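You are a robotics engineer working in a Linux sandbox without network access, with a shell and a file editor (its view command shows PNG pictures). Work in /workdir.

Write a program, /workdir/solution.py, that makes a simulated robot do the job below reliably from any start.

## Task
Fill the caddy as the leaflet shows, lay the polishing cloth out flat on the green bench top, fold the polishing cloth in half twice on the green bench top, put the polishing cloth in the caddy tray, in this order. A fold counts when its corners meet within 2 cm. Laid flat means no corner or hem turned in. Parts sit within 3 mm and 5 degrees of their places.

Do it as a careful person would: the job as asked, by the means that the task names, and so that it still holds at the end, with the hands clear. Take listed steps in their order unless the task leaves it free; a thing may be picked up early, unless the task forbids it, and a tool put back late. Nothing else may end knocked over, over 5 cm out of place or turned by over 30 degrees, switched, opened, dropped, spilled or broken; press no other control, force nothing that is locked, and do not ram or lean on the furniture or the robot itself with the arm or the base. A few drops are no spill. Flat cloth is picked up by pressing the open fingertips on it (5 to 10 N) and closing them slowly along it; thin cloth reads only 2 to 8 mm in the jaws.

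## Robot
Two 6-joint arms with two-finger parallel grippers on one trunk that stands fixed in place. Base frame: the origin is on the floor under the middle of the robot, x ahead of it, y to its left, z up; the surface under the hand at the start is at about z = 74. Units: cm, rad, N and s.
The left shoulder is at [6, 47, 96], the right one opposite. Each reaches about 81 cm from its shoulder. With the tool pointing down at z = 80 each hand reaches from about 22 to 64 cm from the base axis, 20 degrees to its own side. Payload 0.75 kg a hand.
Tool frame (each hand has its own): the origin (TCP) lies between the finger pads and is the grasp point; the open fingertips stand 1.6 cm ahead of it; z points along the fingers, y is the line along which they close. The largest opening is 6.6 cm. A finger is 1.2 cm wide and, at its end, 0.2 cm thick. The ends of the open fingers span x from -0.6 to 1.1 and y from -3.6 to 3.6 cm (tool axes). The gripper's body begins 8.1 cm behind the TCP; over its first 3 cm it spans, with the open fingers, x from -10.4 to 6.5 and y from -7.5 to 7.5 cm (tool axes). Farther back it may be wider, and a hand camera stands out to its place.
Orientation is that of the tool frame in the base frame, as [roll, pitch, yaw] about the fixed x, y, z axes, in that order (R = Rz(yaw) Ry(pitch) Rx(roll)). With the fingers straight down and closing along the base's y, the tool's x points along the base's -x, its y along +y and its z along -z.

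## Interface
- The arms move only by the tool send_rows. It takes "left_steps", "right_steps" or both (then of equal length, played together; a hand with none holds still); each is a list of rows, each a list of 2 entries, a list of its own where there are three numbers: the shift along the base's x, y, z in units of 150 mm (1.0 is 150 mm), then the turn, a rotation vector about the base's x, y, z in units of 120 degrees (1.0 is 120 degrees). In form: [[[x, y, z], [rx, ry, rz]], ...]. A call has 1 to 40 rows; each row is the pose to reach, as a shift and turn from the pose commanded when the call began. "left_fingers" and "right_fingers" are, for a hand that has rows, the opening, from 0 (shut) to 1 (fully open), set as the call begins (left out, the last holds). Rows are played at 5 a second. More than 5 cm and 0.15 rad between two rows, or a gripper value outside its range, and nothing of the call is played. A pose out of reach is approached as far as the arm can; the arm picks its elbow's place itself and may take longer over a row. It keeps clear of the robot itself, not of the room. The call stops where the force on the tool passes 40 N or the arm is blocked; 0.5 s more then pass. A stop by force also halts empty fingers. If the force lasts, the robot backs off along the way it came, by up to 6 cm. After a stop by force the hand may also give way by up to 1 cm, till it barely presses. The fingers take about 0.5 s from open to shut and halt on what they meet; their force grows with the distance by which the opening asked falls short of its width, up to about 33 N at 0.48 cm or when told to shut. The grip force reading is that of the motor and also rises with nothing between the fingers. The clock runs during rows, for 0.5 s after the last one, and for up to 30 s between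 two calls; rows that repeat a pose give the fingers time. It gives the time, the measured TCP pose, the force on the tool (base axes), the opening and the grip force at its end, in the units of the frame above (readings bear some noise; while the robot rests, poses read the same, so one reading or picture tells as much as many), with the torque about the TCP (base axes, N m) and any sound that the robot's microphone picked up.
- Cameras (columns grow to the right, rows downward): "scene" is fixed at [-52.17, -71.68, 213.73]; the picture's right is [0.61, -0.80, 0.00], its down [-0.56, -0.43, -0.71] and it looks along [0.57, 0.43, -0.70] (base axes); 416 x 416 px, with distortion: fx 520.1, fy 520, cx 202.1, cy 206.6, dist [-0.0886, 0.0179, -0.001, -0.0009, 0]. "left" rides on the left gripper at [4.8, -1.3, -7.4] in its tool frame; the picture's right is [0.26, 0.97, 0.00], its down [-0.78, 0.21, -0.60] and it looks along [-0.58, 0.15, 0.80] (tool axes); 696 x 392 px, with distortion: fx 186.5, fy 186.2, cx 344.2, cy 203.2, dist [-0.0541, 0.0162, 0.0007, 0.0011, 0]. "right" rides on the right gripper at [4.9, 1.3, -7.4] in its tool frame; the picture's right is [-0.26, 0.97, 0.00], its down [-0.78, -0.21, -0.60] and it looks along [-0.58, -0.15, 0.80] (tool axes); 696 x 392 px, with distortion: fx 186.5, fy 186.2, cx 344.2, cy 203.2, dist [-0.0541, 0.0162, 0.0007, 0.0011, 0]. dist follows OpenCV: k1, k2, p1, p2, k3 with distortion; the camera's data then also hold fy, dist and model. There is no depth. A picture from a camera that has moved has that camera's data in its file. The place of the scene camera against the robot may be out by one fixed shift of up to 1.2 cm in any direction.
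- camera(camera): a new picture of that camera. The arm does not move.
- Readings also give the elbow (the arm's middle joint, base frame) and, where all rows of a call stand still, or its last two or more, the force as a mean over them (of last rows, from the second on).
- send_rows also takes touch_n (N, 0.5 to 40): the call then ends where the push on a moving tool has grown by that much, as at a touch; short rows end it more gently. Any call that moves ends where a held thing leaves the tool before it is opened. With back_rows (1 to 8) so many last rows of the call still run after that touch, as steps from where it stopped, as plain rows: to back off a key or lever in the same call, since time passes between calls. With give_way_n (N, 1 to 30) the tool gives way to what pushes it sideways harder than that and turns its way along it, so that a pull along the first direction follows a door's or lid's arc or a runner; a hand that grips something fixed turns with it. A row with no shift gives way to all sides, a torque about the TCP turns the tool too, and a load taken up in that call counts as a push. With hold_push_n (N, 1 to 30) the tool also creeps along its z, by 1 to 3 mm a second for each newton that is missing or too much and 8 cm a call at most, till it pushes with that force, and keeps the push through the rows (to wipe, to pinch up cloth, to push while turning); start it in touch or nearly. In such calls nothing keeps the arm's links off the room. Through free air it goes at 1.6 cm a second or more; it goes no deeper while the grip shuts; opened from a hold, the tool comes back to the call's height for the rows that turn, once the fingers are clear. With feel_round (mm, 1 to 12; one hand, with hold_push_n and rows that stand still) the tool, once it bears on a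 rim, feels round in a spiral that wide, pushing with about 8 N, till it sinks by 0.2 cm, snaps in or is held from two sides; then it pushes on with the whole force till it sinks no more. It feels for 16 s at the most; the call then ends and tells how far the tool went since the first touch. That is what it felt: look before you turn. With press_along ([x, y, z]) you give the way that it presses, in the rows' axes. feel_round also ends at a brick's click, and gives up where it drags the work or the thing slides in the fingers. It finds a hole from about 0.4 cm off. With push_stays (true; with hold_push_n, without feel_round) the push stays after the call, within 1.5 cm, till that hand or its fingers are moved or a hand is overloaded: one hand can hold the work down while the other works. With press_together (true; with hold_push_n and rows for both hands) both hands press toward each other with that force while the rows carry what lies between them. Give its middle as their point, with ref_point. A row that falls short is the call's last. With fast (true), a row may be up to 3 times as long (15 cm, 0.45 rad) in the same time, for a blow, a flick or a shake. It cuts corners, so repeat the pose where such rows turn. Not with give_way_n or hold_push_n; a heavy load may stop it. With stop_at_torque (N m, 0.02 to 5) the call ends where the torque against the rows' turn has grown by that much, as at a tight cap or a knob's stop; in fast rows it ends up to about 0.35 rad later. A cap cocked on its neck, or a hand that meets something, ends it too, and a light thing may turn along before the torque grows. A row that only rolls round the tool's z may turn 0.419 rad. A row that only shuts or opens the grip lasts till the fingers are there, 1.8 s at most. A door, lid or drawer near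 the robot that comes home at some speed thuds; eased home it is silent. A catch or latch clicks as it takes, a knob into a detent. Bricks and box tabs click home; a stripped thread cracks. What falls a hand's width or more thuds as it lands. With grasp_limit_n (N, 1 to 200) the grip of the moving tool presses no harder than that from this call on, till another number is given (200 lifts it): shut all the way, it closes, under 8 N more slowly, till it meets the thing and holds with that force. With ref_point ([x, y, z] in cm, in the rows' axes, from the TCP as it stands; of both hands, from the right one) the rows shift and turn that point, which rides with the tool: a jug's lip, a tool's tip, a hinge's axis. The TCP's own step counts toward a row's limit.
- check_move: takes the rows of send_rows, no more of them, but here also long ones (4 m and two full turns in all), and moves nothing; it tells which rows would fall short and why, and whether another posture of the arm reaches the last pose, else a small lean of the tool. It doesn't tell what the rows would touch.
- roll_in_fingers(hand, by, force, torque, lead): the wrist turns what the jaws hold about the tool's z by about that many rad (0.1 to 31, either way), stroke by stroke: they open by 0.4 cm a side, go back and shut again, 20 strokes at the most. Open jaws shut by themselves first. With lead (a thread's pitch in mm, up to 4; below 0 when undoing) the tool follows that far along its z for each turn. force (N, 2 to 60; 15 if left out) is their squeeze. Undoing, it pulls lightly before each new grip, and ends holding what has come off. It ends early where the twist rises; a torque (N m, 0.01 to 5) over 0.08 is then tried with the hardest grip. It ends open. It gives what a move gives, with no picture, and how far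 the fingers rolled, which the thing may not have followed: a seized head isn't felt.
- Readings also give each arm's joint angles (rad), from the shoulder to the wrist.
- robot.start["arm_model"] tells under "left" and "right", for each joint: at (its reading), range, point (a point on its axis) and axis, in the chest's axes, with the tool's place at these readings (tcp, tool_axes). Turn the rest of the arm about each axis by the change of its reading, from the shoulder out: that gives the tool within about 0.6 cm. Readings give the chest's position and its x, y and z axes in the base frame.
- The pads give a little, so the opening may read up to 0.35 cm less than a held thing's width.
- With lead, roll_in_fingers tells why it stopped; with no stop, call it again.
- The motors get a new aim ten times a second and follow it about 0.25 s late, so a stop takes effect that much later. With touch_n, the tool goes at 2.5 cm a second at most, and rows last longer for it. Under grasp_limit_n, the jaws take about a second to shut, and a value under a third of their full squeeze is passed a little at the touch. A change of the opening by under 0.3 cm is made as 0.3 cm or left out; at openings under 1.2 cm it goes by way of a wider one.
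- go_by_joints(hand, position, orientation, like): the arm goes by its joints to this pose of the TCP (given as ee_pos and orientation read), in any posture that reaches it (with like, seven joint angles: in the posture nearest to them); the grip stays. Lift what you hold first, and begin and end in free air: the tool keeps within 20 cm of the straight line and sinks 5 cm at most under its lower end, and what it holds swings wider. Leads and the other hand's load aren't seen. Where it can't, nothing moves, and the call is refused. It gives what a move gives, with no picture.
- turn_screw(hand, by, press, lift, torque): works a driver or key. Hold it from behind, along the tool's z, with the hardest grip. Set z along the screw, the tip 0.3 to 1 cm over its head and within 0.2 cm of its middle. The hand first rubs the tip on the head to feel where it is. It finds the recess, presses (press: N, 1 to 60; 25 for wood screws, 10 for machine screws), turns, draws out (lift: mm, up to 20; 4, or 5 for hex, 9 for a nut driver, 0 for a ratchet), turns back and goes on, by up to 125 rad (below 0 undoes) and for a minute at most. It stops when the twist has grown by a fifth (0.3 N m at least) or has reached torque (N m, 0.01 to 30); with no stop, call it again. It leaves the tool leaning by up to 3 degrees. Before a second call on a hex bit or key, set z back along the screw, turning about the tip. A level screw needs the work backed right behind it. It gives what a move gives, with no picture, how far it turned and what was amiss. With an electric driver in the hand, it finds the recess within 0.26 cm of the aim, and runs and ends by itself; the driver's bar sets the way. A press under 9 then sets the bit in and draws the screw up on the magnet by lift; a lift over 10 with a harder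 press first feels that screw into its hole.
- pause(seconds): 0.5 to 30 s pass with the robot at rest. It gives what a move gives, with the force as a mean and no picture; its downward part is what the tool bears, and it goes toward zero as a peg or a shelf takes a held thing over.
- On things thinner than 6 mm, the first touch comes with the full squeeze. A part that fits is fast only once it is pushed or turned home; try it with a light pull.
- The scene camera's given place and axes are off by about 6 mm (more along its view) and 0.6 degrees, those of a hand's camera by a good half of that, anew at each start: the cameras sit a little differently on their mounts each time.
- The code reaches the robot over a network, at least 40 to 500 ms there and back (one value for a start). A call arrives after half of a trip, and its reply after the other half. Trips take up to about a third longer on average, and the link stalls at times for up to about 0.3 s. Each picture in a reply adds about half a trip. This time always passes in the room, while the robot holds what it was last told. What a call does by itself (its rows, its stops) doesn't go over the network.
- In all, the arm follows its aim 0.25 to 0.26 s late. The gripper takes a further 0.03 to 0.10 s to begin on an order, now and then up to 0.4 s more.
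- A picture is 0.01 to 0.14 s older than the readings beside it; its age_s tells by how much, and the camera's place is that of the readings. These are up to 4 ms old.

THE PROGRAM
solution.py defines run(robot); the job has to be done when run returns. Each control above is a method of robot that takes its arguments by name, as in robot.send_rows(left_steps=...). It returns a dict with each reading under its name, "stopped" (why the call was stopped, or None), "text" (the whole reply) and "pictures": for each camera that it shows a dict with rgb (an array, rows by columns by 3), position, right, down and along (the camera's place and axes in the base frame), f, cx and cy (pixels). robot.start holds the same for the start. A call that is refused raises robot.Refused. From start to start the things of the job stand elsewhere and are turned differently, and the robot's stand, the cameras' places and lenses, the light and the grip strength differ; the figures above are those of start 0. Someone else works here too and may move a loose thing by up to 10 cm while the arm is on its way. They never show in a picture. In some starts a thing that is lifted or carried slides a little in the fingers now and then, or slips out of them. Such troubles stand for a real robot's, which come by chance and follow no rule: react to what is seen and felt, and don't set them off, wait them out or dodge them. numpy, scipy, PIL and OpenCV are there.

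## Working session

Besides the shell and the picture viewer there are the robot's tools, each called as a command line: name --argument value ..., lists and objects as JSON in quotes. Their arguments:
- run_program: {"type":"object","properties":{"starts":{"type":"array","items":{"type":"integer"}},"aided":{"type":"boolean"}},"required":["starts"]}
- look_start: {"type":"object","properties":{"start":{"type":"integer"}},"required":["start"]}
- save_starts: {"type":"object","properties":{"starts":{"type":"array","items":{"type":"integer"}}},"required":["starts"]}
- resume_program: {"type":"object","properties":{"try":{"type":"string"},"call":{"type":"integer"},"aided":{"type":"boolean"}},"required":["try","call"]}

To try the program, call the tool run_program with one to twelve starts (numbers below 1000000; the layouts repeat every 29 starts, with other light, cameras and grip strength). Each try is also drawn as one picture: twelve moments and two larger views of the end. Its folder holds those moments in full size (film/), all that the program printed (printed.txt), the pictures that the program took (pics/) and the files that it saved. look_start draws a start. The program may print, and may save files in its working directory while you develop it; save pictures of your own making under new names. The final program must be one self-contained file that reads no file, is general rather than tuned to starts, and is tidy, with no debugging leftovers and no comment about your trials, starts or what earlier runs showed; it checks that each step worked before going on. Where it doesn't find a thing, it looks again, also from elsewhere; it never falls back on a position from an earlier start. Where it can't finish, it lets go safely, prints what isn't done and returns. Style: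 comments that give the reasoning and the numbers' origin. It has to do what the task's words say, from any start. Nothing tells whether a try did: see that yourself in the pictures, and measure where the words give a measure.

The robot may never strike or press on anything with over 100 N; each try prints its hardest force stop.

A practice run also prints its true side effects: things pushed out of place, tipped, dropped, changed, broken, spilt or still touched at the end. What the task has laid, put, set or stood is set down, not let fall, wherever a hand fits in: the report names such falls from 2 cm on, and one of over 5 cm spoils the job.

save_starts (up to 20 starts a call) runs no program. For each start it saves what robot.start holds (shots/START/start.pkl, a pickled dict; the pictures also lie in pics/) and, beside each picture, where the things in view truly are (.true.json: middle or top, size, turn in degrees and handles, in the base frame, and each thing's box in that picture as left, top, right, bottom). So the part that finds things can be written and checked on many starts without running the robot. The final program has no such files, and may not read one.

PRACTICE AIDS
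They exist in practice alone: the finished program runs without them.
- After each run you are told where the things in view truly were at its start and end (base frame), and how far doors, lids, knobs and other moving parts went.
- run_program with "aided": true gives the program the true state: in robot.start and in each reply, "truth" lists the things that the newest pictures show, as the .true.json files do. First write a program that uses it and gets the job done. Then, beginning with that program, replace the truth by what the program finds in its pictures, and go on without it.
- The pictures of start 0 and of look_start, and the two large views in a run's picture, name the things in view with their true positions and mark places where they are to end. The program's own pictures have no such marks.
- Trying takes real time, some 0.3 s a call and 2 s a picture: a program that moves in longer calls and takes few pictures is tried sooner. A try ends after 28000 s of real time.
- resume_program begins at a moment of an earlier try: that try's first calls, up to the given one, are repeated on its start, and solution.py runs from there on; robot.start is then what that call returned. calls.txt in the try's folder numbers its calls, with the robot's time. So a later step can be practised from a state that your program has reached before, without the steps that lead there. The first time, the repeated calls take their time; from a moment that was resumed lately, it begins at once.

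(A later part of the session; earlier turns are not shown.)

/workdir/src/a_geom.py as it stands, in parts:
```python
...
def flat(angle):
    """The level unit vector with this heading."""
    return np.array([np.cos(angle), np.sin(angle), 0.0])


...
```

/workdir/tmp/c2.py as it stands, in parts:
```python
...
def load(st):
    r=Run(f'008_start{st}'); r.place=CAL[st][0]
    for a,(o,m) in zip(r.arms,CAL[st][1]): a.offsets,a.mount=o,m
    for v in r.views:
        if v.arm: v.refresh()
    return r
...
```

```bash
cd /workdir && cat src/i_cloth.py src/j_hands.py src/dbg.py tmp/x.py tmp/e9.py tmp/e7.py tmp/e5.py build.sh tmp/m1.py tmp/m2.py tmp/k1.py tmp/dev.py
```

```text
# ---------------------------------------------------------------- seeing the cloth

SIDE = 31.5                           # of the square cloth, as measured in the pictures
CELL = 0.2                            # of the maps of the bench


def yellow(view):
    """How much each pixel looks like the cloth; overexposed, it is paler and greener."""
    bright = ramp(view.val, 220, 250)
    return view.hue_near(45 + 4 * bright, 11 + 4 * bright) * ramp(view.sat + 0.15 * bright, 0.4, 0.6)


class Outline:
    """The cloth's outline on the bench, from one or more views."""

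    def __init__(self, views, scene, z=BENCH_Z + 0.1):
        xs, ys = np.arange(12, 90, CELL), scene.caddy[1] + np.arange(-90, 15, CELL)
        cells = grid(xs, ys, z)
        cloth, seen = np.ones(cells.shape[:2], np.float32), np.zeros(cells.shape[:2], bool)
        for view in views:
            colour, free = cv2.split(sample(np.dstack([yellow(view), view.free]).astype(np.float32),
                                            view.project(cells, spread=3.0)))
            # What stands up from the bench hides some of it, but never the same part in all views.
            cloth = np.where(free > 0.99, np.minimum(cloth, colour), cloth)
            seen |= free > 0.99
        seen &= scene.caddy_distance(cells) > 0.3
        mask = cv2.morphologyEx(((cloth > 0.5) & seen).astype(np.uint8), cv2.MORPH_CLOSE, np.ones((3, 3)))
        contours = cv2.findContours(mask, cv2.RETR_EXTERNAL, cv2.CHAIN_APPROX_NONE)[0]
        contour = max(contours, key=cv2.contourArea, default=np.zeros((1, 1, 2), np.int32))
        self.origin, self.mask = cells[0, 0], cv2.drawContours(0 * mask, [contour], 0, 1, -1)
        self.area = self.mask.sum() * CELL ** 2
        self.middle = cells[self.mask > 0].mean(0)
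        rows, columns = contour[:, 0, 1], contour[:, 0, 0]
        hidden = cv2.dilate((~seen).astype(np.uint8), np.ones((5, 5)))[rows, columns]
        # Points 0.25 cm apart, counterclockwise as seen from above.
        points = gaussian_filter1d(cells[rows, columns], 1.0, axis=0, mode="wrap")
        way = np.r_[0, np.cumsum(norm(np.diff(points, axis=0)))]
        steps = np.arange(0, way[-1] + 0.01, 0.25)
        self.points = np.array([np.interp(steps, way, column) for column in points.T]).T
        self.hidden = np.interp(steps, way, hidden) > 0

    def covers(self, points):
        return sample(self.mask.astype(np.float32), (points - self.origin)[..., 1::-1] / CELL) > 0.5

    def line(self, first, last):
        """A point and the direction of the line through a run of the outline, and its crookedness."""
        run = np.take(self.points, np.arange(first, last), axis=0, mode="wrap")
        _, spread, axes = np.linalg.svd(run - run.mean(0), full_matrices=False)
        return run.mean(0), axes[0] * np.sign(axes[0] @ (run[-1] - run[0])), spread[1] / np.sqrt(len(run))

    def corners(self):
        """The outline's tips as (doubt, tip, inward direction), the most like a true corner first."""
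        before, after = (unit(np.roll(self.points, k, 0) - self.points) for k in (10, -10))
        sharp = (before * after).sum(1) - 2 * (np.cross(after, before)[:, 2] < 0)
        found = []
        while sharp.max() > -0.7:
            i = sharp.argmax()
            sharp[np.arange(i - 10, i + 11) % len(sharp)] = -2
            if np.take(self.hidden, np.arange(i - 6, i + 7), mode="wrap").any():
                continue
            doubt = 0
            for length in (24, 12):   # a true corner has straight edges at a right angle
                (a, u, bend_a), (b, v, bend_b) = self.line(i - length, i - 1), self.line(i + 2, i + length + 1)
                doubt += abs(np.arcsin(np.clip(u @ v, -1, 1))) + 3 * (bend_a + bend_b)
            tip = a + u * np.cross(b - a, v)[2] / (np.cross(u, v)[2] + 1e-9)
            found.append((doubt, tip if norm(tip - self.points[i]) < 1 else self.points[i], unit(v - u)))
        return sorted(found, key=lambda corner: corner[0])


# ---------------------------------------------------------------- handling the cloth

TOUCH_Z = BENCH_Z + 0.1               # of a fingertip that touches the cloth


def on_tips(spot, rot):
    """The tool pose whose fingertips' lowest edge is at the spot."""
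    return spot - rot @ [1.1 * (rot[2, 0] < -0.02) - 0.6 * (rot[2, 0] > 0.02), 0, TIP], rot


class Handling:
    """Looking at the cloth, pinching it up and letting it go."""

    def __init__(self, work):
        self.work, self.rig, self.scene = work, work.rig, work.scene
        self.left, self.right = work.left, work.right

    def view_of(self, arm, target, distance=34):
        """A picture with the target in the middle of the part that the fingers leave free."""
        bearing = arm.bearing(target)
        target = at_height(target, BENCH_Z) + flat(bearing) * 0.28 * distance
        for tilt in (5, 15, 25, 35, 45, 55):
            pose = aimed(target, distance, bearing, tilt)
            if arm.reaches(pose):
                break
        self.work.go(arm, pose, opening=0, speed=24)
        return self.rig.look(arm)

    def survey(self, near):
        """The cloth's outline, from as many views as it takes to see all of it."""
        views = []
        for _ in range(4):
            views.append(self.view_of(self.right, near))
            outline = Outline(views, self.scene)
            if not outline.hidden.any():
                break
            near = outline.points[outline.hidden].mean(0)
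        outline.views = views  # say(
        return outline
import pickle, time
RANGE=[[-3.05433,3.05433],[-1.81514,1.22173],[0,0],[0.03491,3.10669],[-3.05433,3.05433],[-1.8326,2.19911],[-3.05433,3.05433]]
MODEL={'left':{'point':[0,[6,47,0]],'range':RANGE},'right':{'point':[0,[6,-47,0]],'range':RANGE}}
class Spy:
    """development only: logs every call"""
    def __init__(s,robot): s._r=robot; s.start=dict(robot.start); s.start.setdefault('arm_model',MODEL); s.start.setdefault('chest position',[0,0,96]); s.Refused=robot.Refused; s.log=[]; s.last=robot.start; s.t=0; s.n=0
    def __getattr__(s,name):
        f=getattr(s._r,name)
        def call(**k):
            r=f(**k); s.last=r; s.t=r.get('time_s',s.t)
            d={a:b for a,b in r.items() if a!='pictures'}; d.update(call=name,args=k,n=len(s.log)+1)
            if name=='camera': d['pic']={a:b for a,b in r['pictures'][k['camera']].items() if a!='rgb'}
            s.log.append(d); s.n=len(s.log); return r
        return call
    def truth(s,name):
        for d in s.log[::-1]+[s.start]:
            for t in d.get('truth') or []:
                if name in t['name']: return t
    def save(s): pickle.dump(s.log,open('log.pkl','wb'))
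LOG=open('log.txt','w')
def _f(x): return np.round(x,2).tolist() if isinstance(x,(np.ndarray,float,np.floating)) else [_f(y) for y in x] if isinstance(x,(list,tuple)) else x
def say(*a):
    print(*[_f(x) for x in a],file=LOG,flush=True)
def run(robot):
    spy=Spy(robot)
    try: main(spy)
    except Exception:
        import traceback; say(traceback.format_exc()); print('EXC',traceback.format_exc()[-200:])
    finally: spy.save()
KEY=dict(oil='oil',wax='wax',lube='lubricant',gloss='gloss',string='cleaner')
def true_of(f,b):
    """estimated middle less the true one, both in the caddy's frame"""
    r=f.rig.robot; t=r.truth(KEY[b.name]); c=r.truth('care caddy')
    if not t or not c: return ''
    o,R=caddy_pose(f.scene.caddy); true=(np.array(t['centre'])-[*c['centre'][:2],74])@rot_z(np.radians(c['yaw']+90))
    return f"err {np.round((b.at(b.height/2)-o)@R-true,2).tolist()} tilt {t['tilt']}/{np.degrees(np.arccos(b.axis[2])):.1f}"

class Abort(Exception): pass
NTROUBLE=[0,3]
def abort_check():
    NTROUBLE[0]+=1
    if NTROUBLE[0]>=NTROUBLE[1]: raise Abort('too many troubles')
import os
START=int(os.getcwd().split('start')[-1].split('_')[0]) if 'start' in os.getcwd() else 0
D=np.radians
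def quick(robot):
    """calibration only"""
    w=Workplace(robot); pictures=robot.start['pictures']
    views=[View(pictures['scene'])]+[View(pictures[a.name],a) for a in w.rig.arms]; w.park(w.right)
    place,score=match_caddy(views); w.scene=Scene(w.rig.arms,place); c=Calibration(w.rig.arms,place)
    w.calibrate(w.left,c); w.park(w.left); w.calibrate(w.right,c); w.scene.front=24.8
    pickle.dump(([(a.offsets,a.mount) for a in w.rig.arms],w.scene.caddy,None,None,24.8),open('cal.pkl','wb'))
    return w
def corners(w,tag=''):
    r=w.rig.robot; t=r.truth('polishing'); c=r.truth('care caddy')['centre']
    C=in_caddy(w.scene.caddy,np.array(t['own_corners'])-[c[0],c[1],74]); say('  T',tag,r.n,round(r.t),C.round(1).tolist(),t['lies_open'],t['top_z']); return C,t
Z=[[[0,0,0],[0,0,0]]]
def main(robot):
    w=quick(robot); H=Handling(w); g=w.rig; R=w.right; cy=w.scene.caddy[1]; k=START//29; res=[]
    up=k%3!=2; push=k%2
    near=np.array([48,cy-53,74.])
    for cycle in range(4):
        O=H.survey(near); C,t=corners(w,'look'); cand=O.corners(); say('cands',O.area,[(d,norm((C-p)[:,:2]).min()) for d,p,i in cand[:5]]); res.append(t['lies_open'])
        pickle.dump((O,C) if 0 else ([v.q for v in O.views],C),open(f'o{cycle}.pkl','wb'))
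        if cycle==3: break
        def rot_for(p,i):
            best=None
            for tilt in (0,15,30,45):
                for s in (1,-1):
                    rot=tool(heading(i)+s*np.pi/2,D(tilt)); c=posture_cost(R,on_tips(p+i*2,rot),6)
                    if np.isfinite(c) and (best is None or c+tilt/30<best[0]): best=(c+tilt/30,rot)
            return best
        ok=[(d+rot_for(p,i)[0],p,i) for d,p,i in cand if rot_for(p,i)]
        if not ok: say('none'); break
        d,p,i=min(ok,key=lambda c:c[0]); rot=rot_for(p,i)[1]; W=4.5; j=norm((C-p)[:,:2]).argmin()
        pose=on_tips(at_height(p+i*(W/2-.2),TOUCH_Z),rot)
        w.go(R,lifted(pose,7),opening=W); g.move(R,lifted(pose,.6),speed=8); g.settle(R,lifted(pose,.6),.25,2)
        if push:
            g.update(robot.send_rows(right_steps=Z*7,hold_push_n=6)); say('pressed',R.pose[0]-pose[0],R.force)
            g.update(robot.send_rows(right_steps=Z*5,hold_push_n=6,right_fingers=0)); R.lead=np.zeros(6); R.resync(); R.goal=R.pose
        else:
            g.move(R,lifted(pose,-.7),speed=3,hold=1,free=False); say('pressed',R.pose[0]-pose[0],R.force)
        g.shut(R); say('shut',R.width,R.grip,R.pose[0]-pose[0])
        g.move(R,lifted(pose,5),speed=8); corners(w,'lifted'); say('w',R.width,R.grip)
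        if R.width<.03: say('MISSED'); res.append('miss'); g.jaws(R,3); near=O.middle; continue
        a=np.array([33,cy-51,0.]); dv=flat(D(45)); roll0=heading(rot[:,1])
        def hand(s,h,yaw,lean=0):
            q=at_height(a+dv*s,74+h); B=R.bearing(q)
            for tilt in range(0,70,5):
                rot=rot_of(np.cross(UP,dv)*-D(lean))@rot_of(np.cross(UP,flat(B))*-D(tilt))@tool(yaw)
                if R.reaches((q,rot)) and R.inverse((q,rot))[4]>.3: break
            return q,rot
        yaw=heading(rot[:,1])-np.pi/2; B=R.bearing(a); yaw=B+wrap(yaw-B)
        g.swing(R,(at_height(pose[0]*.6+a*.4,100),hand(0,47,yaw)[1]) if R.reaches((at_height(pose[0]*.6+a*.4,100),hand(0,47,yaw)[1])) else lifted(pose,12),hand(0,47,yaw),hold=5); g.look()
        C,t=corners(w,'hang'); low=C[C[:,2].argmin()]; off=(low-R.pose[0])*[1,1,0]; say('off',off,'j',j,norm(C[j]-R.pose[0]))
        turn=wrap(heading(dv if up else -dv)-heading(off)); ys=[y for y in (yaw+turn,yaw+turn-2*np.pi*np.sign(turn)) if abs(y-B)<2.7]
        y2=ys[0] if ys else B+np.clip(yaw+turn-B,-2.7,2.7)
        g.swing(R,*[hand(0,47,y) for y in np.linspace(yaw,y2,4)[1:]],hold=8); C,t=corners(w,'turned'); low=C[C[:,2].argmin()]; L=R.pose[0][2]-low[2]
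        say('off',(low-R.pose[0]),np.degrees(wrap(heading(low-R.pose[0])-heading(dv))))
        s=g.swing(R,hand(-3,L+.5,y2),hand(8,L-5,y2),hand(20,L*.55,y2),hand(32,L*.25,y2),hand(40,4,y2),hand(42,2.3,y2),speed=14); corners(w,'laid'); say(s)
        g.jaws(R,4); g.move(R,(R.goal[0]+UP*8,R.goal[1]),speed=12); near=a+dv*20
    print('up' if up else 'down',push,res)
def main(robot):
    import os; say(os.getcwd())
    w=Workplace(robot); w.get_acquainted(); say('acq',robot.t,w.scene.caddy,[b.name for b in w.scene.known()])
    pickle.dump(([(a.offsets,a.mount) for a in w.rig.arms],w.scene.caddy,w.scene.board,w.scene.leaflet,w.scene.front),open('cal.pkl','wb'))
    Filling(w).run(); w.park(w.left); say('done',robot.t); print('done',robot.t,NTROUBLE[0])
D=np.radians
def main(robot):
    g=Rig(robot); L,R=g.left,g.right; cy=24
    def T(tag=''):
        t=robot.truth('polishing'); C=np.array(t['own_corners']); say('   ',len(robot.log),robot.t,tag,t['own_corners'],'sides',norm(C-np.roll(C,1,0)),t['lies_open'],t['top_z']); return C
    def cam(c): robot.camera(camera=c)
    u=flat(D(97))
    def poses(mid,half,tl,tr,rr=0): 
        mid=np.array(mid,float); a=mid+u*half; b=mid-u*half
        return {L:(a,tool(L.bearing(a),D(tl))),R:(b,tool(R.bearing(b),D(tr),D(rr)))}
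    def both(*ps,speed=12,**k):
        s=g.play({a:a.swing(*[p[a] for p in ps],speed=speed) for a in g.arms},**k); say('both',L.pose[0],R.pose[0],L.width,R.width,L.force,R.force,s)
    both(poses([50,cy-33,106],12.5,70,45,-30))
    for half in (13,13.5,14,14.5,15):
        both(poses([50,cy-33,106],half,70,45,-30),free=False); T(half)
        if (R.force-L.force)@u>14: break
    half-=.5
    both(poses([61,cy-32,104],half,75,50,-30),hold=3); T()
    both(poses([56,cy-32.5,97],half,60,35,-40),poses([42,cy-34,84],half,30,5,-50),poses([34,cy-35,77.5],half,10,0,-50),poses([30.5,cy-35.5,76.5],half,5,0,-50),speed=10); T('laid')
    cam('left');cam('right')
    g.play({a:[a.angles]*3 for a in g.arms},opening={L:3,R:3}); T('open')
    g.play({a:a.line((a.goal[0]+[-1,1.5*a.side,1],a.goal[1]),(a.goal[0]+[-1,3*a.side,12],a.goal[1])) for a in g.arms}); T('up')
    g.swing(L,(np.array([35,30,100.]),tool(0)))
    def look():
        m=T('look').mean(0); p=np.array([m[0]-6,m[1]-8,102.]); g.swing(R,(p,tool(R.bearing(p),D(-15))),opening=0); cam('right')
    look()
    def pinch(p,d,w,push,name):
        yaw=heading(d)+np.pi/2; yaw=R.bearing(p)+wrap(yaw-R.bearing(p),np.pi); Rt=tool(yaw)
        g.swing(R,(at_height(p,84),Rt),opening=w); g.move(R,(at_height(p,77),Rt)); g.settle(R,(at_height(p,76.8),Rt),.2,2)
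        z=[[[0,0,0],[0,0,0]]]
        g.update(robot.send_rows(right_steps=z*6,hold_push_n=push)); say(name,'pressed',R.pose[0],R.force); cam('right')
        g.update(robot.send_rows(right_steps=z*6,hold_push_n=push,right_fingers=0)); say(name,'closed',robot.t,R.pose[0],R.force,R.width,R.grip)
        R.lead=np.zeros(6); R.resync(); R.goal=R.pose; cam('right')
        g.move(R,(at_height(p,81),Rt),speed=8); say(name,'lifted',R.width,R.grip); T(name); cam('right')
        g.move(R,(at_height(p,76.4),Rt),speed=8); g.jaws(R,w); g.move(R,(at_height(p,85),Rt)); T('released'); cam('right')
    for k,(name,w) in enumerate([('edge',4.5),('diag',5),('on',5),('side',4.5)]):
        C=T(); i=0; c=C[i]; e1=unit((C[1]-c)*[1,1,0]); e2=unit((C[3]-c)*[1,1,0]); dg=unit(e1+e2)
        if name=='edge': pinch(c+e1*2.2+e2*(w/2-.8),e2,w,6,name)
        if name=='diag': pinch(c+dg*(w/2-.3),dg,w,6,name)
        if name=='on': pinch(c+e1*2.2+e2*(w/2+.7),e2,w,6,name)
        if name=='side': pinch(c+e1*(w/2+.7)+e2*1.5,e1,w,6,name)
    look()
#!/bin/sh
cat src/[a-z]_*.py src/dbg.py "$1" > solution.py && python3 -m py_compile solution.py && (python3 -m pyflakes solution.py 2>/dev/null | head)
import sys; sys.path.insert(0,'tmp')
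from c2 import *
def topview(views,O,half=22,sc=8,C=None,mid=None):
    m=O.middle if mid is None else mid; n=int(2*half*sc); a=half-np.arange(n)/sc
    cells=grid(m[0]+a,m[1]+a,74.1); im=np.zeros((n,n,3),np.float32)
    for v in views[::-1]:
        u=v.project(cells); f=sample(v.free,u)>.99; im[f]=sample(v.rgb,u)[f]
    px=lambda p:(int((m[1]+half-p[1])*sc),int((m[0]+half-p[0])*sc))
    for p in O.points[::2]: cv2.circle(im,px(p),0,(0,0,255))
    for k,(d,t,i) in enumerate(O.corners()[:5]):
        cv2.line(im,px(t),px(t+2*i),(255,0,0)); cv2.putText(im,f'{d:.1f}',px(t-1.5*i),0,.4,(0,0,0))
    if C is not None:
        for c in C: cv2.circle(im,px(c),4,(255,0,255) if c[2]<74.4 else (255,255,255))
    return im
if __name__=='__main__':
    ims=[]
    for st in CAL:
        r=load(st); V=[v for v in r.views if v.name=='right'][3:5]; S=Scene(r.arms,r.place); t=time.time(); O=Outline(V,S)
        cy=r.T('care caddy')['centre'][1]; C=in_caddy(r.place,np.array(r.T('polishing')['own_corners'])-[44.3,cy,74])
        ims.append(topview(V,O,16,10,C)); print(st,round(O.area),round(time.time()-t,2),[(round(d,1),round(norm((C-t)[:,:2]).min(),1)) for d,t,i in O.corners()[:4]])
    show(ims,4)
import sys; sys.path.insert(0,'tmp')
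from k1 import *
from m1 import topview
def surveys(d):
    r,S=loadrun(d); out=[]; cur=[]
    for v in [v for v in r.views if v.name=='right' and v.width<.03][3:]:
        if cur and v.n-cur[-1].n>4: out.append(cur); cur=[]
        cur.append(v)
    return r,S,out+[cur]
def tc(S,v):
    c=next(t for n,t in v.truth.items() if 'care caddy' in n and 'goal' not in n)['centre']; t=next(t for n,t in v.truth.items() if 'polishing' in n and 'goal' not in n)
    return in_caddy(S.caddy,np.array(t['own_corners'])-[c[0],c[1],74])
if __name__=='__main__':
  ims=[]
  for d in sys.argv[2:]:
    r,S,G=surveys(d)
    for V in G[1:4]: ims.append(topview(V,Outline(V,S),24,5.5,tc(S,V[-1])))
  show(ims,int(sys.argv[1]))
import sys; sys.path.insert(0,'tmp')
from dev import *
def loadrun(d):
    r=Run(d,from_pic=False); cal=pickle.load(open(f'/workdir/runs/{d}/cal.pkl','rb'))
    for a,(o,m) in zip(r.arms,cal[0]): a.offsets,a.mount=o,m
    for c,a in zip(('left','right'),r.arms):
        pass
    S=Scene(r.arms,cal[1]); S.board,S.leaflet,S.front=cal[2:]
    for v in r.views:
        if v.arm: v.refresh()
    return r,S
if __name__=='__main__':
    r,S=loadrun('011_start95'); V=[v for v in r.views if v.name=='left'][:10]
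    b=S.bottles[4]
    for v in V:
        u=v.project(np.array([[37.1,47,75.8],[37.1,50,75.8]]))
        if sample(v.free,u).min()>.5: print(v.n,u.round().tolist(),sample(v.hue,u),sample(v.sat,u),sample(v.val,u),sample(v.rgb,u)[0],sample(b.maps(v),u)[:,0])
    print(b.search(V,np.arange(20,80,.9),S.caddy[1]+np.arange(-16,45,.9)),b.at(4.75),b.axis,b.shows_in(V))
    b.base,b.axis=np.array([37.1,44,75.4]),np.array([0,1.,0]); print(b.refine(V),b.at(4.75),b.shows_in(V),[b.shows_in([v]) for v in V])
import sys,pickle,json,glob,os,time
import numpy as np, cv2
from PIL import Image
np.set_printoptions(suppress=True,precision=2,linewidth=220)
for _f in sorted(glob.glob('/workdir/src/[a-z]_*.py')): exec(compile(open(_f).read(),_f,'exec'))
D=np.radians
def say(*a): print(*a)
def loadpic(f):
    d=json.load(open(f[:-4]+'.json')); d['rgb']=np.array(Image.open(f).convert('RGB')); return d
def show(ims,cols,f='/workdir/tmp/v.png'):
    ims=[np.clip(i,0,255).astype(np.uint8) for i in ims]
    H=max(i.shape[0] for i in ims); W=max(i.shape[1] for i in ims); rows=(len(ims)+cols-1)//cols
    G=np.zeros((rows*H,cols*W,3),np.uint8)
    for k,i in enumerate(ims):
        if i.ndim==2: i=np.dstack([i]*3)
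        G[k//cols*H:k//cols*H+i.shape[0],k%cols*W:k%cols*W+i.shape[1]]=i
    Image.fromarray(G).save(f)
START0=pickle.load(open('/workdir/shots/0/start.pkl','rb'))
class Run:
    """a logged run: arms, and views with the joint angles taken from the picture's own pose"""
    def __init__(s,d,from_pic=True):
        d=d if '/' in d else '/workdir/runs/'+d
        s.log=pickle.load(open(d+'/log.pkl','rb')); s.arms=[Arm(n,START0) for n in('left','right')]
        for a in s.arms: a.eye=(np.array([4.865,-1.295*a.side,-7.39]),a.eye[1])
        s.views=[]; F={c:[f for f in sorted(glob.glob(d+f'/pics/*_{c}.png')) if not os.path.basename(f).startswith('000_')] for c in('left','right','scene')}; last=None; s.truth={}
        s.first={c:loadpic(d+f'/pics/000_{c}.png') for c in F if os.path.exists(d+f'/pics/000_{c}.png')}
        for e in s.log:
            for t in e.get('truth') or []: s.truth[t['name']]=t
            if e['call']!='camera':
                if 'left_ee_pos' in e: last=e
                continue
            c=e['args']['camera']
            if not F[c]: continue
            f=F[c].pop(0); pic=loadpic(f); a={'left':s.arms[0],'right':s.arms[1]}.get(c)
            if a and last:
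                a.read(last)
                if from_pic:
                    p,R=given_pose(pic); R=R@a.eye[1].T; a.q=a.inverse((p-R@a.eye[0],R),a.q)
            v=View(pic,a); v.name=c; v.file=f; v.n=e['n']; v.truth=dict(s.truth); s.views.append(v)
    def T(s,k): return next(t for n,t in s.truth.items() if k in n and 'goal' not in n)
```

View /workdir/start0/pics/000_scene.png

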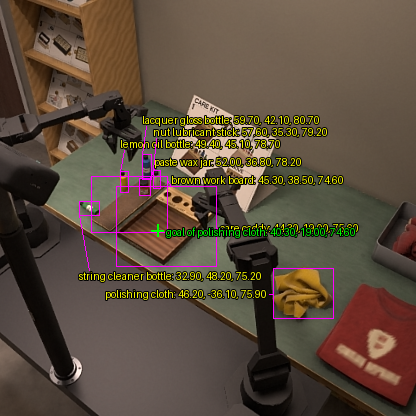

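View /workdir/tmp/v.png

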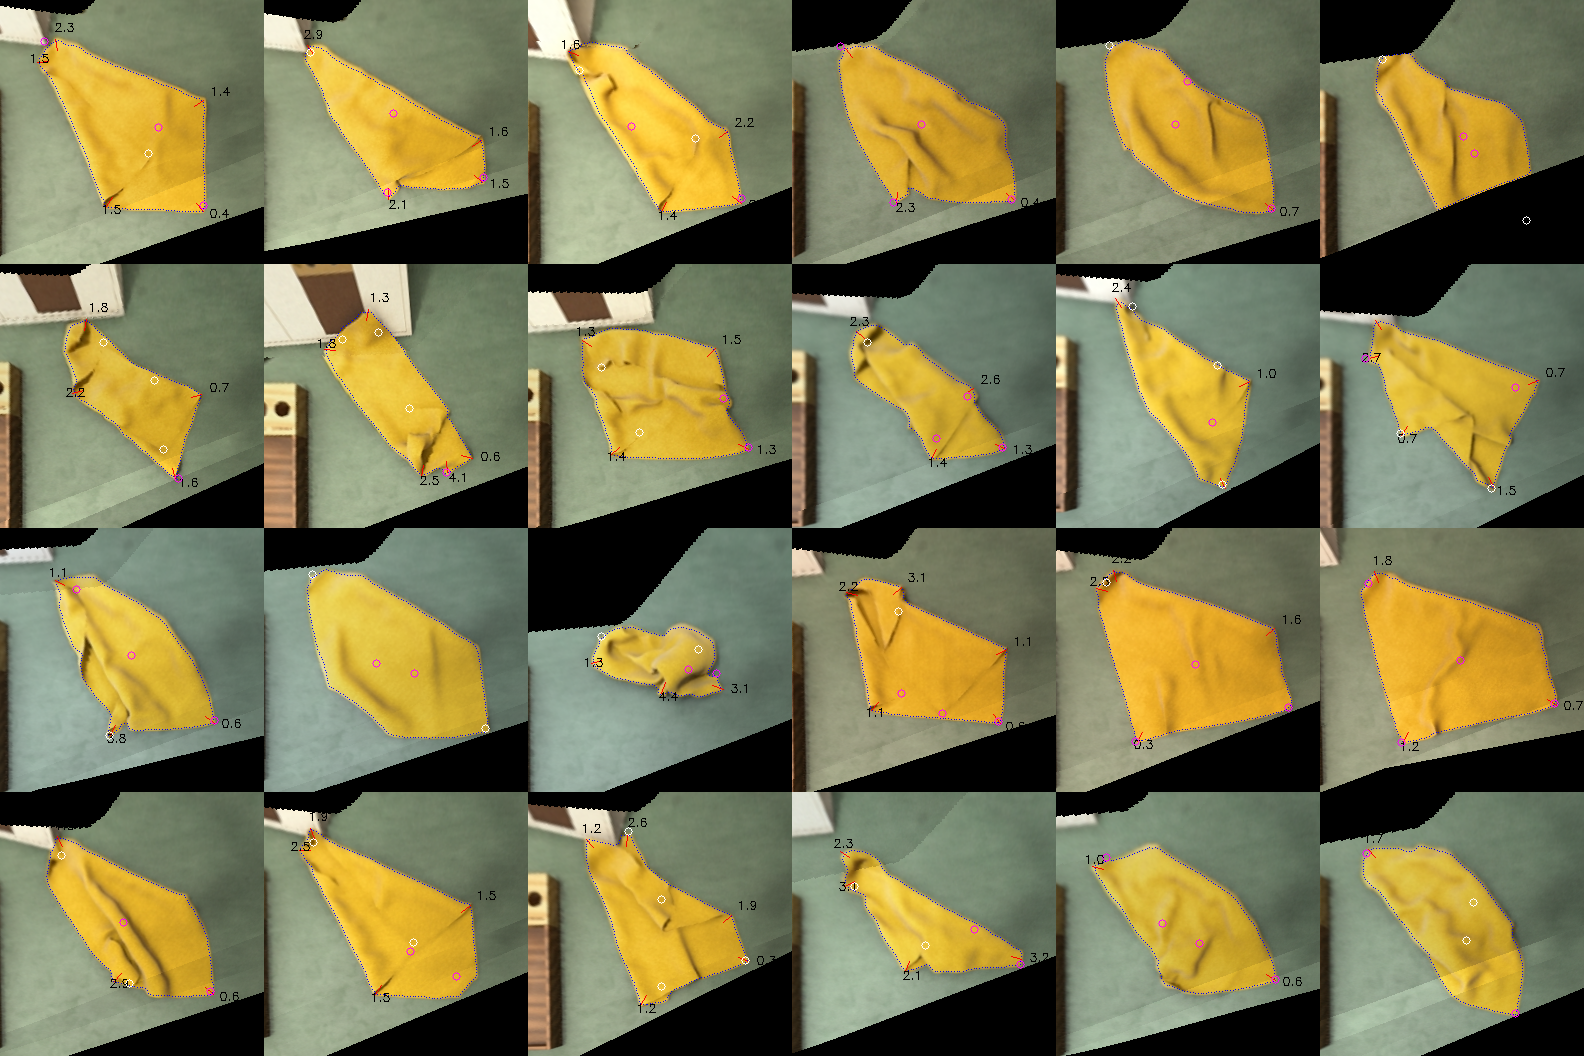

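```bash
cd /workdir && cat src/f_plan.py | head -70; sed -n 1,40p src/c_caddy.py; python3 - <<'E'
import json
d=json.load(open('/workdir/shots/0/pics/000_scene.true.json'))
for t in (d if isinstance(d,list) else d.get('things',d)): 
    if 'cloth' in t['name'] or 'shirt' in t['name'] or 'caddy' in t['name']: print(t)
E
```

```text
# ---------------------------------------------------------------- planning a bottle's move

YAWS = np.radians(np.arange(0, 360, 15))
HOLE_DEPTH = CADDY_TOP - CADDY_FLOOR


def gripping(base, frame, yaw, grip):
    """The tool pose that holds a bottle, from the side yaw round the bottle's axis.

    A grip is how far along the axis the bottle is held, the fingers' tilt against the axis,
    and how far the TCP stays short of the axis.
    """
    along, tilt, shy = grip
    rot = frame @ tool(yaw, tilt)
    return base + frame[:, 2] * along - rot[:, 2] * shy, rot


def grip_of(held):
    """The grip for a bottle's base and axis in tool axes."""
    base, axis = held
    tilt = np.arctan2(-axis[0], -axis[2])
    along = -base[0] / axis[0] if abs(axis[0]) > 0.25 else -base @ axis
    return along, tilt, base[2] + along * axis[2]


def posture_cost(arm, pose, rise):
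    """How awkward it is to come down on a pose from so high above it; infinite if it can't be done.

    The wrist must stay bent, as straightened it is singular and the arm can't follow a line.
    """
    cost = 0.0
    for at in (pose, lifted(pose, rise)):
        q = arm.inverse(at)
        if q is None or q[4] < 0.35 or not arm.within_limits(q) or abs(q[5]) > 2.7:
            return np.inf
        cost = max(cost, 2 * max(0.7 - q[4], 0) + 2 * max(0.75 - q[2], 0) + 0.1 * abs(q[3]) + 0.05 * abs(q[5]))
    return cost


class Planner:
    """Chooses how to take a bottle and where to put it.

    Only a nearly end-on grip lets the camera watch the base go into its hole. A bottle that
    can't be taken so is first stood up in a free place, or, failing that, laid down there.
    """

    def __init__(self, arm, scene):
        self.arm, self.scene = arm, scene

    def rate(self, bottle, poses, rises):
        """For each tool pose at the bottle: its cost, and the opening to come or leave with."""
        costs = np.array([posture_cost(self.arm, pose, rise) for pose, rise in zip(poses, rises)])
        usable = np.flatnonzero(np.isfinite(costs))
        rated, openings = np.full(len(poses), np.inf), np.zeros(len(poses))
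        for play, extra in ((0.9, 0.0), (0.45, 0.5)) if len(usable) else ():
            balls = hand_balls(2 * (bottle.radius + play))
            down, near, above = (self.scene.clearance([lifted(poses[i], h) for i in usable], balls, bottle)
                                 for h in (0.0, 0.7, 3.0))
            # Heights are known best, so the hand may come nearer to what is straight below it.
            gap = np.minimum.reduce([down + 0.7, near, above])
            cost = np.where(down > 0.1, costs[usable] + extra + 2.5 * np.maximum(1.1 - gap, 0) ** 2
                            + 0.1 * np.maximum(3 - above, 0), np.inf)
            openings[usable[cost < rated[usable]]] = 2 * (bottle.radius + play)
            rated[usable] = np.minimum(rated[usable], cost)
        return rated, openings

    def picks(self, bottle, tilts):
        """The best (cost, grip, yaw, opening) for each way of holding the bottle, cheapest first."""


# ---------------------------------------------------------------- the caddy

# The caddy's own frame: origin under its middle, x from the tray to the block with the holes.
# Its sizes were measured in the hand cameras' pictures.
CADDY_HALF = np.array([15.0, 11.0])
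CADDY_TOP, CADDY_FLOOR, CADDY_WALL = 3.2, 0.6, 0.7
BLOCK_X, HOLE_X, TRAY_X = 6.44, 10.72, -4.0
HOLES = {"oil": (8.62, 1.5), "wax": (3.85, 2.0), "lube": (-0.51, 1.1), "gloss": (-4.57, 1.7),
         "string": (-8.83, 1.3)}      # y and radius, left to right as in the leaflet
BLOOM = 0.37                          # px by which a bright edge spreads in the pictures


def caddy_pose(place):
    """The caddy's frame for its place (x, y, yaw)."""
    return at_height(place, BENCH_Z), rot_z(place[2])


def in_caddy(place, point):
    origin, rot = caddy_pose(place)
    return origin + np.asarray(point, float) @ rot.T


def behind_block(place, eye, points):
    """Which of the points the caddy's block hides from eye."""
    origin, rot = caddy_pose(place)
    eye, way = (eye - origin) @ rot, (points - eye) @ rot + 1e-9
    low = (np.array([BLOCK_X, -CADDY_HALF[1], 0]) - eye) / way
    high = (np.array([*CADDY_HALF, CADDY_TOP]) - eye) / way
    enter = np.minimum(low, high).max(-1)
    return (enter > 0) & (enter < np.minimum(np.maximum(low, high).min(-1), 0.995))


def wood(view):
    return view.hue_near(24, 7) * ramp(view.sat, 0.2, 0.3)


def match_caddy(views, near=None):
    """The rough place of the caddy from its colours seen from above, and how well it matched."""
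{'name': 'polishing cloth', 'centre': [46.2, -36.1, 75.9], 'corners': [[37.3, -40.2, 75.9], [50.5, -45.1, 74.8], [53.8, -30.8, 74.1], [47.8, -24.8, 74.1]], 'top_z': 80.8, 'own_corners': [[39.7, -31.5, 74.1], [37.3, -40.2, 75.9], [53.5, -36.1, 74.1], [47.8, -24.8, 74.1]], 'lies_open': 0.24, 'box': [273, 268, 333, 318]}
{'name': 'caddy tray', 'top': [40.3, 19.0, 74.6], 'size': [20.6, 20.6], 'yaw': -90.0}
{'name': 'care caddy', 'centre': [44.3, 19.0, 75.6], 'size': [22.0, 30.0, 3.2], 'yaw': -90.0, 'tilt': 0, 'foot_top_z': [74.0, 77.2], 'box': [116, 186, 216, 266]}
```

```bash
cd /workdir && cut -c1-230 runs/007_start4/log.txt | tail -42; ls runs/007_start4/pics | head -40; cat tmp/grid.py
```

```text
both [48.46, 3.97, 105.93] [51.6, -22.13, 105.91] 0.06 0.15 [1.4, 0.1, 2.9] [-1.3, -1.7, 1.9] None
    2 68.5 13 [[50.5, -23.4, 106.2], [47.7, 4.5, 106.2], [51.1, 6.8, 78.5], [56.1, -23.5, 77.4]] sides [29.34, 28.04, 28.0, 30.73] 0.18 107.8
both [48.36, 4.36, 106.04] [51.61, -22.6, 106.14] 0.06 0.15 [7.6, -6.2, -1.3] [7.0, 4.1, 0.7] None
    3 69.6 13.5 [[50.5, -23.8, 106.4], [47.6, 4.9, 106.3], [51.0, 6.7, 78.5], [55.9, -23.8, 77.6]] sides [29.3, 28.85, 28.06, 30.9] 0.18 108.0
both [48.22, 4.9, 105.82] [51.54, -23.17, 106.02] 0.06 0.15 [6.6, -6.0, 0.8] [7.5, 3.8, 0.7] None
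    4 70.7 14 [[50.4, -24.4, 106.3], [47.5, 5.5, 106.1], [51.0, 6.7, 78.2], [55.6, -24.0, 77.4]] sides [29.37, 30.04, 28.14, 31.05] 0.16 107.9
both [48.24, 5.45, 105.87] [51.65, -23.47, 105.89] 0.06 0.15 [6.5, -6.4, -1.4] [-6.1, -2.9, -3.2] None
    5 71.8 14.5 [[50.7, -24.4, 106.2], [47.4, 5.9, 106.2], [51.0, 7.1, 78.3], [55.2, -23.6, 77.2]] sides [29.36, 30.48, 28.16, 31.01] 0.14 107.6
both [48.16, 5.97, 105.89] [51.66, -23.97, 106.08] 0.06 0.15 [6.3, -6.9, -0.9] [7.7, 4.3, 1.7] None
    6 73.0 15 [[50.7, -24.6, 106.4], [47.5, 6.1, 106.7], [51.4, 6.8, 78.2], [54.8, -24.1, 77.4]] sides [29.29, 30.87, 28.77, 31.1] 0.12 107.7
both [59.22, 6.47, 103.79] [62.8, -22.51, 103.65] 0.06 0.15 [-6.3, 3.0, 0.4] [-7.9, -3.8, -1.6] None
    7 75.7  [[61.7, -23.2, 103.9], [58.7, 6.5, 104.6], [61.9, 7.7, 76.2], [66.0, -22.9, 75.2]] sides [29.02, 29.86, 28.6, 30.89] 0.17 105.6
both [28.51, 3.47, 77.16] [31.89, -26.23, 77.66] 0.06 0.15 [-3.1, 7.6, 1.7] [5.2, 3.4, -4.0] None
    8 81.0 laid [[31.8, -27.0, 78.9], [28.8, 3.6, 78.5], [57.5, 5.7, 74.1], [59.2, -26.1, 74.1]] sides [27.83, 30.75, 29.11, 31.85] 0.93 79.0
    11 83.9 open [[30.5, -25.3, 77.6], [28.1, 2.8, 77.0], [57.5, 5.7, 74.1], [59.1, -26.1, 74.1]] sides [28.82, 28.21, 29.68, 31.84] 0.97 77.6
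    12 85.7 up [[27.9, -27.2, 74.1], [26.2, 3.8, 74.7], [57.5, 5.7, 74.1], [59.1, -26.1, 74.1]] sides [31.22, 31.05, 31.36, 31.84] 0.99 74.9
    13 88.8 look [[27.9, -27.2, 74.1], [26.2, 3.8, 74.7], [57.5, 5.7, 74.1], [59.1, -26.1, 74.1]] sides [31.22, 31.05, 31.36, 31.84] 0.99 74.9
    15 91.5  [[27.9, -27.2, 74.1], [26.2, 3.8, 74.7], [57.5, 5.7, 74.1], [59.1, -26.1, 74.1]] sides [31.22, 31.05, 31.36, 31.84] 0.99 74.9
edge pressed [29.52, -24.64, 76.27] [0.3, -0.6, 2.4]
edge closed 102.3 [29.48, -24.67, 75.77] [-3.2, -3.5, 13.8] 0.0 22.6
edge lifted 0.0 22.9
    24 104.3 edge [[27.9, -27.2, 74.1], [26.2, 3.8, 74.7], [57.5, 5.7, 74.1], [59.1, -26.1, 74.1]] sides [31.22, 31.05, 31.36, 31.84] 0.99 74.9
    28 109.4 released [[27.9, -27.2, 74.1], [26.2, 3.8, 74.7], [57.5, 5.7, 74.1], [59.1, -26.1, 74.1]] sides [31.22, 31.05, 31.36, 31.84] 0.99 74.9
    29 109.4  [[27.9, -27.2, 74.1], [26.2, 3.8, 74.7], [57.5, 5.7, 74.1], [59.1, -26.1, 74.1]] sides [31.22, 31.05, 31.36, 31.84] 0.99 74.9
diag pressed [29.35, -25.54, 75.76] [-1.5, -2.4, 11.0]
diag closed 122.3 [29.42, -25.45, 75.76] [0.5, -0.7, 9.1] 0.21 28.7
diag lifted 0.21 28.8
    37 124.3 diag [[28.8, -25.7, 79.9], [24.2, 0.9, 74.6], [55.6, 3.5, 74.1], [56.9, -28.1, 74.1]] sides [28.79, 27.51, 31.51, 31.63] 0.95 81.1
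    41 129.6 released [[25.9, -28.8, 74.3], [24.2, 0.9, 74.6], [55.6, 3.5, 74.1], [56.9, -28.1, 74.1]] sides [31.01, 29.75, 31.51, 31.63] 0.98 75.4
    42 129.6  [[25.9, -28.8, 74.3], [24.2, 0.9, 74.6], [55.6, 3.5, 74.1], [56.9, -28.1, 74.1]] sides [31.01, 29.75, 31.51, 31.63] 0.98 75.4
on pressed [29.38, -26.17, 76.37] [-1.9, -2.9, 2.1]
on closed 143.0 [29.42, -26.19, 75.74] [-7.1, -7.6, 20.1] 0.0 21.1
on lifted 0.0 20.6
    51 144.9 on [[26.0, -29.2, 74.1], [24.2, 0.9, 74.6], [55.6, 3.5, 74.1], [56.9, -28.1, 74.1]] sides [30.92, 30.16, 31.51, 31.63] 0.98 75.4
    55 150.2 released [[25.9, -29.3, 74.1], [24.2, 0.9, 74.6], [55.6, 3.5, 74.1], [56.9, -28.1, 74.1]] sides [31.02, 30.25, 31.51, 31.63] 0.98 75.4
    56 150.2  [[25.9, -29.3, 74.1], [24.2, 0.9, 74.6], [55.6, 3.5, 74.1], [56.9, -28.1, 74.1]] sides [31.02, 30.25, 31.51, 31.63] 0.98 75.4
side pressed [27.31, -26.18, 75.79] [-4.4, -5.9, 13.9]
side closed 161.9 [27.52, -25.87, 75.78] [-3.1, -2.4, 8.5] 0.24 27.1
side lifted 0.24 27.7
    64 163.8 side [[25.5, -27.1, 77.3], [22.9, -1.0, 74.6], [54.3, 2.6, 74.1], [55.9, -29.2, 74.1]] sides [30.64, 26.37, 31.61, 31.84] 0.94 80.4
    68 168.9 released [[24.8, -28.9, 74.1], [22.9, -1.0, 74.6], [54.3, 2.6, 74.1], [55.9, -29.2, 74.1]] sides [31.1, 27.97, 31.61, 31.84] 0.95 76.1
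    69 168.9 look [[24.8, -28.9, 74.1], [22.9, -1.0, 74.6], [54.3, 2.6, 74.1], [55.9, -29.2, 74.1]] sides [31.1, 27.97, 31.61, 31.84] 0.95 76.1
056_right.json
056_right.png
068_left.json
068_left.png
069_right.json
069_right.png
075_right.json
075_right.png
083_right.json
083_right.png
085_right.json
085_right.png
087_right.json
087_right.png
092_right.json
092_right.png
098_right.json
098_right.png
101_right.json
101_right.png
103_right.json
103_right.png
108_right.json
108_right.png
115_right.json
115_right.png
117_right.json
117_right.png
120_right.json
120_right.png
124_right.json
124_right.png
130_right.json
130_right.png
132_right.json
132_right.png
135_right.json
135_right.png
139_right.json
139_right.png
#!/usr/bin/env python3
"""grid.py out cols scale files... : tile pictures with their names"""
import sys, cv2, numpy as np, os
out,cols,sc=sys.argv[1],int(sys.argv[2]),float(sys.argv[3])
ims=[]
for f in sys.argv[4:]:
    crop=None
    if '@' in f: f,c=f.split('@'); crop=[int(v) for v in c.split(',')]
    im=cv2.imread(f)
    if crop: im=im[crop[1]:crop[3],crop[0]:crop[2]]
    im=cv2.resize(im,None,fx=sc,fy=sc,interpolation=cv2.INTER_CUBIC if sc>1 else cv2.INTER_AREA)
    cv2.putText(im,os.path.basename(f)[:-4],(3,14),0,0.5,(0,255,255),1); ims.append(im)
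H=max(i.shape[0] for i in ims); W=max(i.shape[1] for i in ims)
rows=(len(ims)+cols-1)//cols
G=np.zeros((rows*H,cols*W,3),np.uint8)
for k,i in enumerate(ims): G[k//cols*H:k//cols*H+i.shape[0],k%cols*W:k%cols*W+i.shape[1]]=i
cv2.imwrite(out,G)
```

```bash
cd /workdir && P=runs/007_start4/pics; python3 tmp/grid.py tmp/v.png 3 1.1 $P/098_right.png@130,40,600,392 $P/101_right.png@130,40,600,392 $P/103_right.png@130,40,600,392 $P/108_right.png@130,40,600,392 $P/135_right.png@130,40,600,392 $P/139_right.png@130,40,600,392; grep -n "hold_push" runs/007_start4/calls.txt | cut -c1-200 | head; python3 - <<'E'
import pickle
L=pickle.load(open('/workdir/runs/007_start4/log.pkl','rb'))
for e in L[28:40]:
    print(e['n'],e['call'],e.get('time_s'),e.get('right_ee_pos'),e.get('right_gripper_width'),[t['own_corners'] for t in e.get('truth') or [] if 'own_corners' in t])
print(L[31]['text'][:900])
E
```

```text
29 camera None None None [[[27.9, -27.2, 74.1], [26.2, 3.8, 74.7], [57.5, 5.7, 74.1], [59.1, -26.1, 74.1]]]
30 send_rows 114.9 [29.18, -25.71, 83.62] 4.98 [[[27.9, -27.2, 74.1], [26.2, 3.8, 74.7], [57.5, 5.7, 74.1], [59.1, -26.1, 74.1]]]
31 send_rows 116.4 [29.53, -25.5, 77.2] 4.98 [[[27.9, -27.2, 74.1], [26.2, 3.8, 74.7], [57.5, 5.7, 74.1], [59.1, -26.1, 74.1]]]
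32 send_rows 117.5 [29.37, -25.5, 76.87] 4.98 [[[27.9, -27.2, 74.1], [26.2, 3.8, 74.7], [57.5, 5.7, 74.1], [59.1, -26.1, 74.1]]]
33 send_rows 119.4 [29.35, -25.54, 75.76] 4.92 [[[27.9, -27.2, 74.1], [26.2, 3.8, 74.7], [57.5, 5.7, 74.1], [59.1, -26.1, 74.1]]]
34 camera None None None [[[27.9, -27.2, 74.1], [26.2, 3.8, 74.7], [57.5, 5.7, 74.1], [59.1, -26.1, 74.1]]]
35 send_rows 122.3 [29.42, -25.45, 75.76] 0.21 [[[29.2, -25.2, 75.1], [25.1, 2.3, 74.6], [56.4, 4.3, 74.1], [57.6, -27.3, 74.1]]]
36 camera None None None [[[29.2, -25.2, 75.1], [25.1, 2.3, 74.6], [56.4, 4.3, 74.1], [57.6, -27.3, 74.1]]]
37 send_rows 124.3 [29.01, -25.83, 80.5] 0.21 [[[28.8, -25.7, 79.9], [24.2, 0.9, 74.6], [55.6, 3.5, 74.1], [56.9, -28.1, 74.1]]]
38 camera None None None [[[28.8, -25.7, 79.9], [24.2, 0.9, 74.6], [55.6, 3.5, 74.1], [56.9, -28.1, 74.1]]]
39 send_rows 126.4 [29.33, -25.7, 76.33] 0.21 [[[29.1, -25.5, 75.7], [24.2, 0.9, 74.6], [55.6, 3.5, 74.1], [56.9, -28.1, 74.1]]]
40 send_rows 127.9 [29.21, -25.81, 76.17] 5.04 [[[27.3, -27.3, 75.8], [24.2, 0.9, 74.6], [55.6, 3.5, 74.1], [56.9, -28.1, 74.1]]]
time_s: 117.5
left_ee_pos: [35.01, 30.13, 100.7]
left_orientation: [3.131, 0.007, 3.141]
left_force: [2.2, -0.9, -0.6]
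left_wrist_torque: [-0.03, -0.02, -0.02]
left_gripper_width: 2.97
left_grip_force: 0.0
left_joint angles: [0.534, -0.061, 0.0, 1.82, -0.012, 1.382, 0.534]
left_elbow: [9.5, 44.9, 126.31]
right_ee_pos: [29.37, -25.5, 76.87]
right_orientation: [3.136, 0.0, 2.403]
right_force: [1.3, 0.9, 2.9]
right_wrist_torque: [-0.1, 0.17, -0.02]
right_gripper_width: 4.98
right_grip_force: 0.0
right_joint angles: [0.744, 0.342, 0.0, 2.238, 0.002, 0.555, 1.478]
right_elbow: [17.59, -36.38, 122.31]
right joints allow a turn about the tool's z of: [1.571, -4.538]
chest position: [-0.0, -0.0, 96.0]
chest axes: [[1.0, 0.0, 0.0], [0.0, 1.0, 0.0], [0.0, 0.0, 1.0]]
```

View /workdir/tmp/v.png

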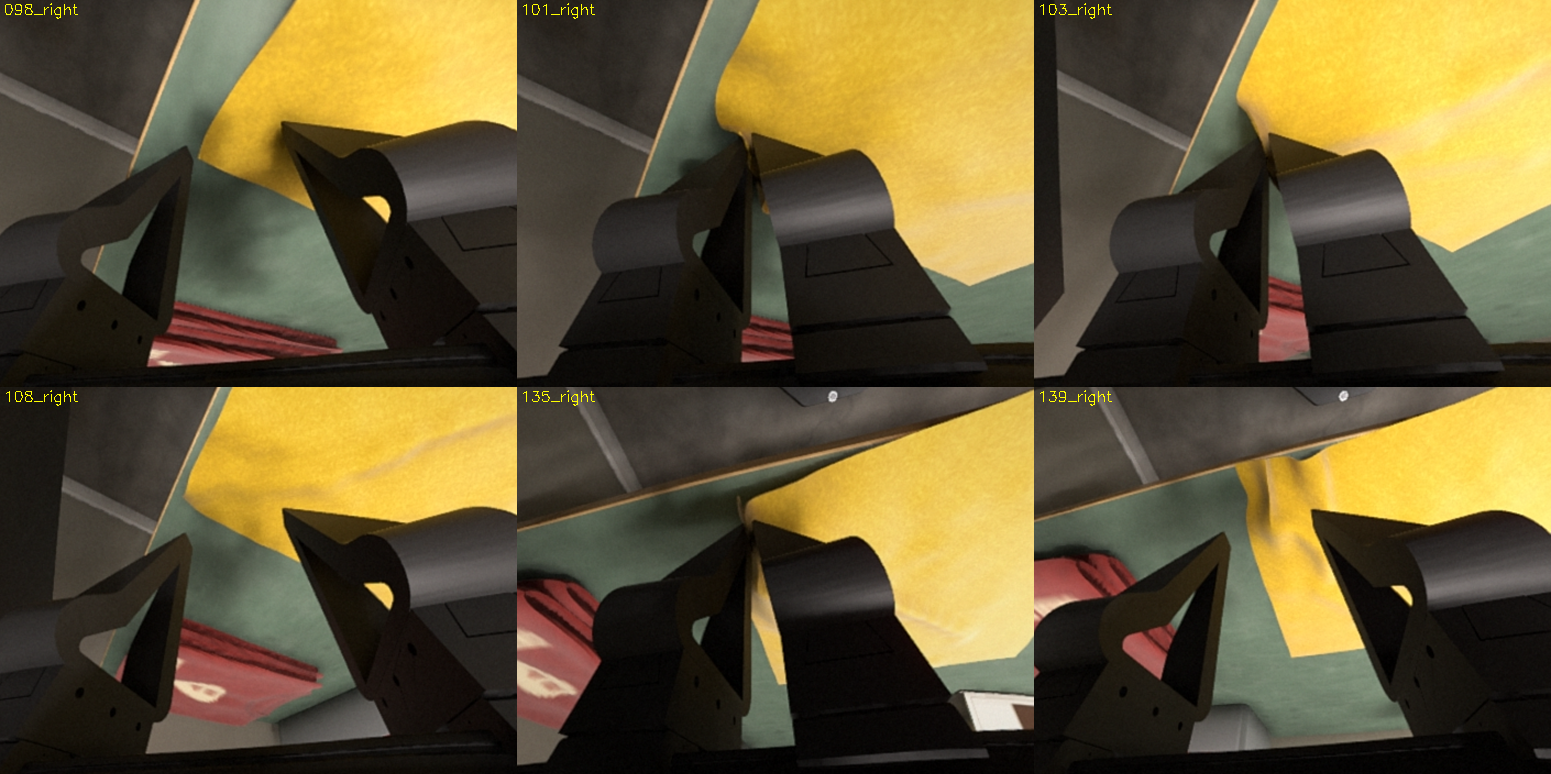

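```bash
cd /workdir && grep -h -A1 "pressed" runs/012_start{116,177,238,298,361}/log.txt | grep -v "^--" | cut -c1-110 | head -32
```

```text
pressed [0.25, 0.1, 0.21] [-8.3, -4.3, 18.7]
shut 0.35 7.2 [0.7, -0.12, 0.24]
pressed [0.13, 0.14, 0.17] [-9.2, -6.2, 24.0]
shut 0.19 33.1 [0.71, 0.64, 0.2]
pressed [0.13, 0.09, 0.19] [-8.7, -3.8, 20.2]
shut 0.24 33.2 [0.63, 0.46, 0.21]
pressed [0.3, 0.09, 0.38] [-11.7, -3.1, 13.2]
shut 0.31 33.2 [0.64, 0.29, 0.34]
pressed [0.31, 0.16, 0.31] [-11.2, -5.9, 13.3]
shut 0.34 7.8 [0.41, 0.58, 0.3]
pressed [0.32, 0.35, 0.25] [-7.2, -5.0, 15.2]
shut 0.22 33.0 [0.51, 0.74, 0.26]
pressed [0.2, 0.09, 0.26] [-11.6, -5.9, 21.7]
shut 0.19 25.0 [0.94, -0.49, 0.29]
pressed [0.38, 0.22, 0.24] [-11.5, -5.8, 21.4]
shut 0.24 24.8 [0.8, 0.84, 0.26]
pressed [0.2, 0.13, 0.45] [-9.2, -10.4, 13.0]
shut 0.29 25.5 [0.79, 0.01, 0.46]
pressed [0.39, 0.11, 0.27] [-8.6, -1.9, 14.0]
shut 0.31 5.4 [0.89, -0.06, 0.31]
pressed [0.41, 0.17, 0.15] [-11.4, -5.7, 23.9]
shut 0.23 23.6 [0.99, 0.65, 0.17]
pressed [0.26, 0.18, 0.29] [-8.5, -8.2, 17.8]
shut 0.23 23.7 [1.12, -0.14, 0.31]
pressed [0.29, -0.0, 0.09] [-13.0, -2.1, 12.3]
shut 0.39 24.2 [0.52, 0.47, 0.11]
pressed [0.33, 0.3, 0.05] [-8.6, -5.6, 18.2]
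shut 0.27 24.3 [0.87, 0.43, 0.12]
pressed [0.17, 0.16, 0.0] [-8.5, -5.0, 13.4]
shut 0.23 24.3 [0.25, 0.66, 0.01]
```

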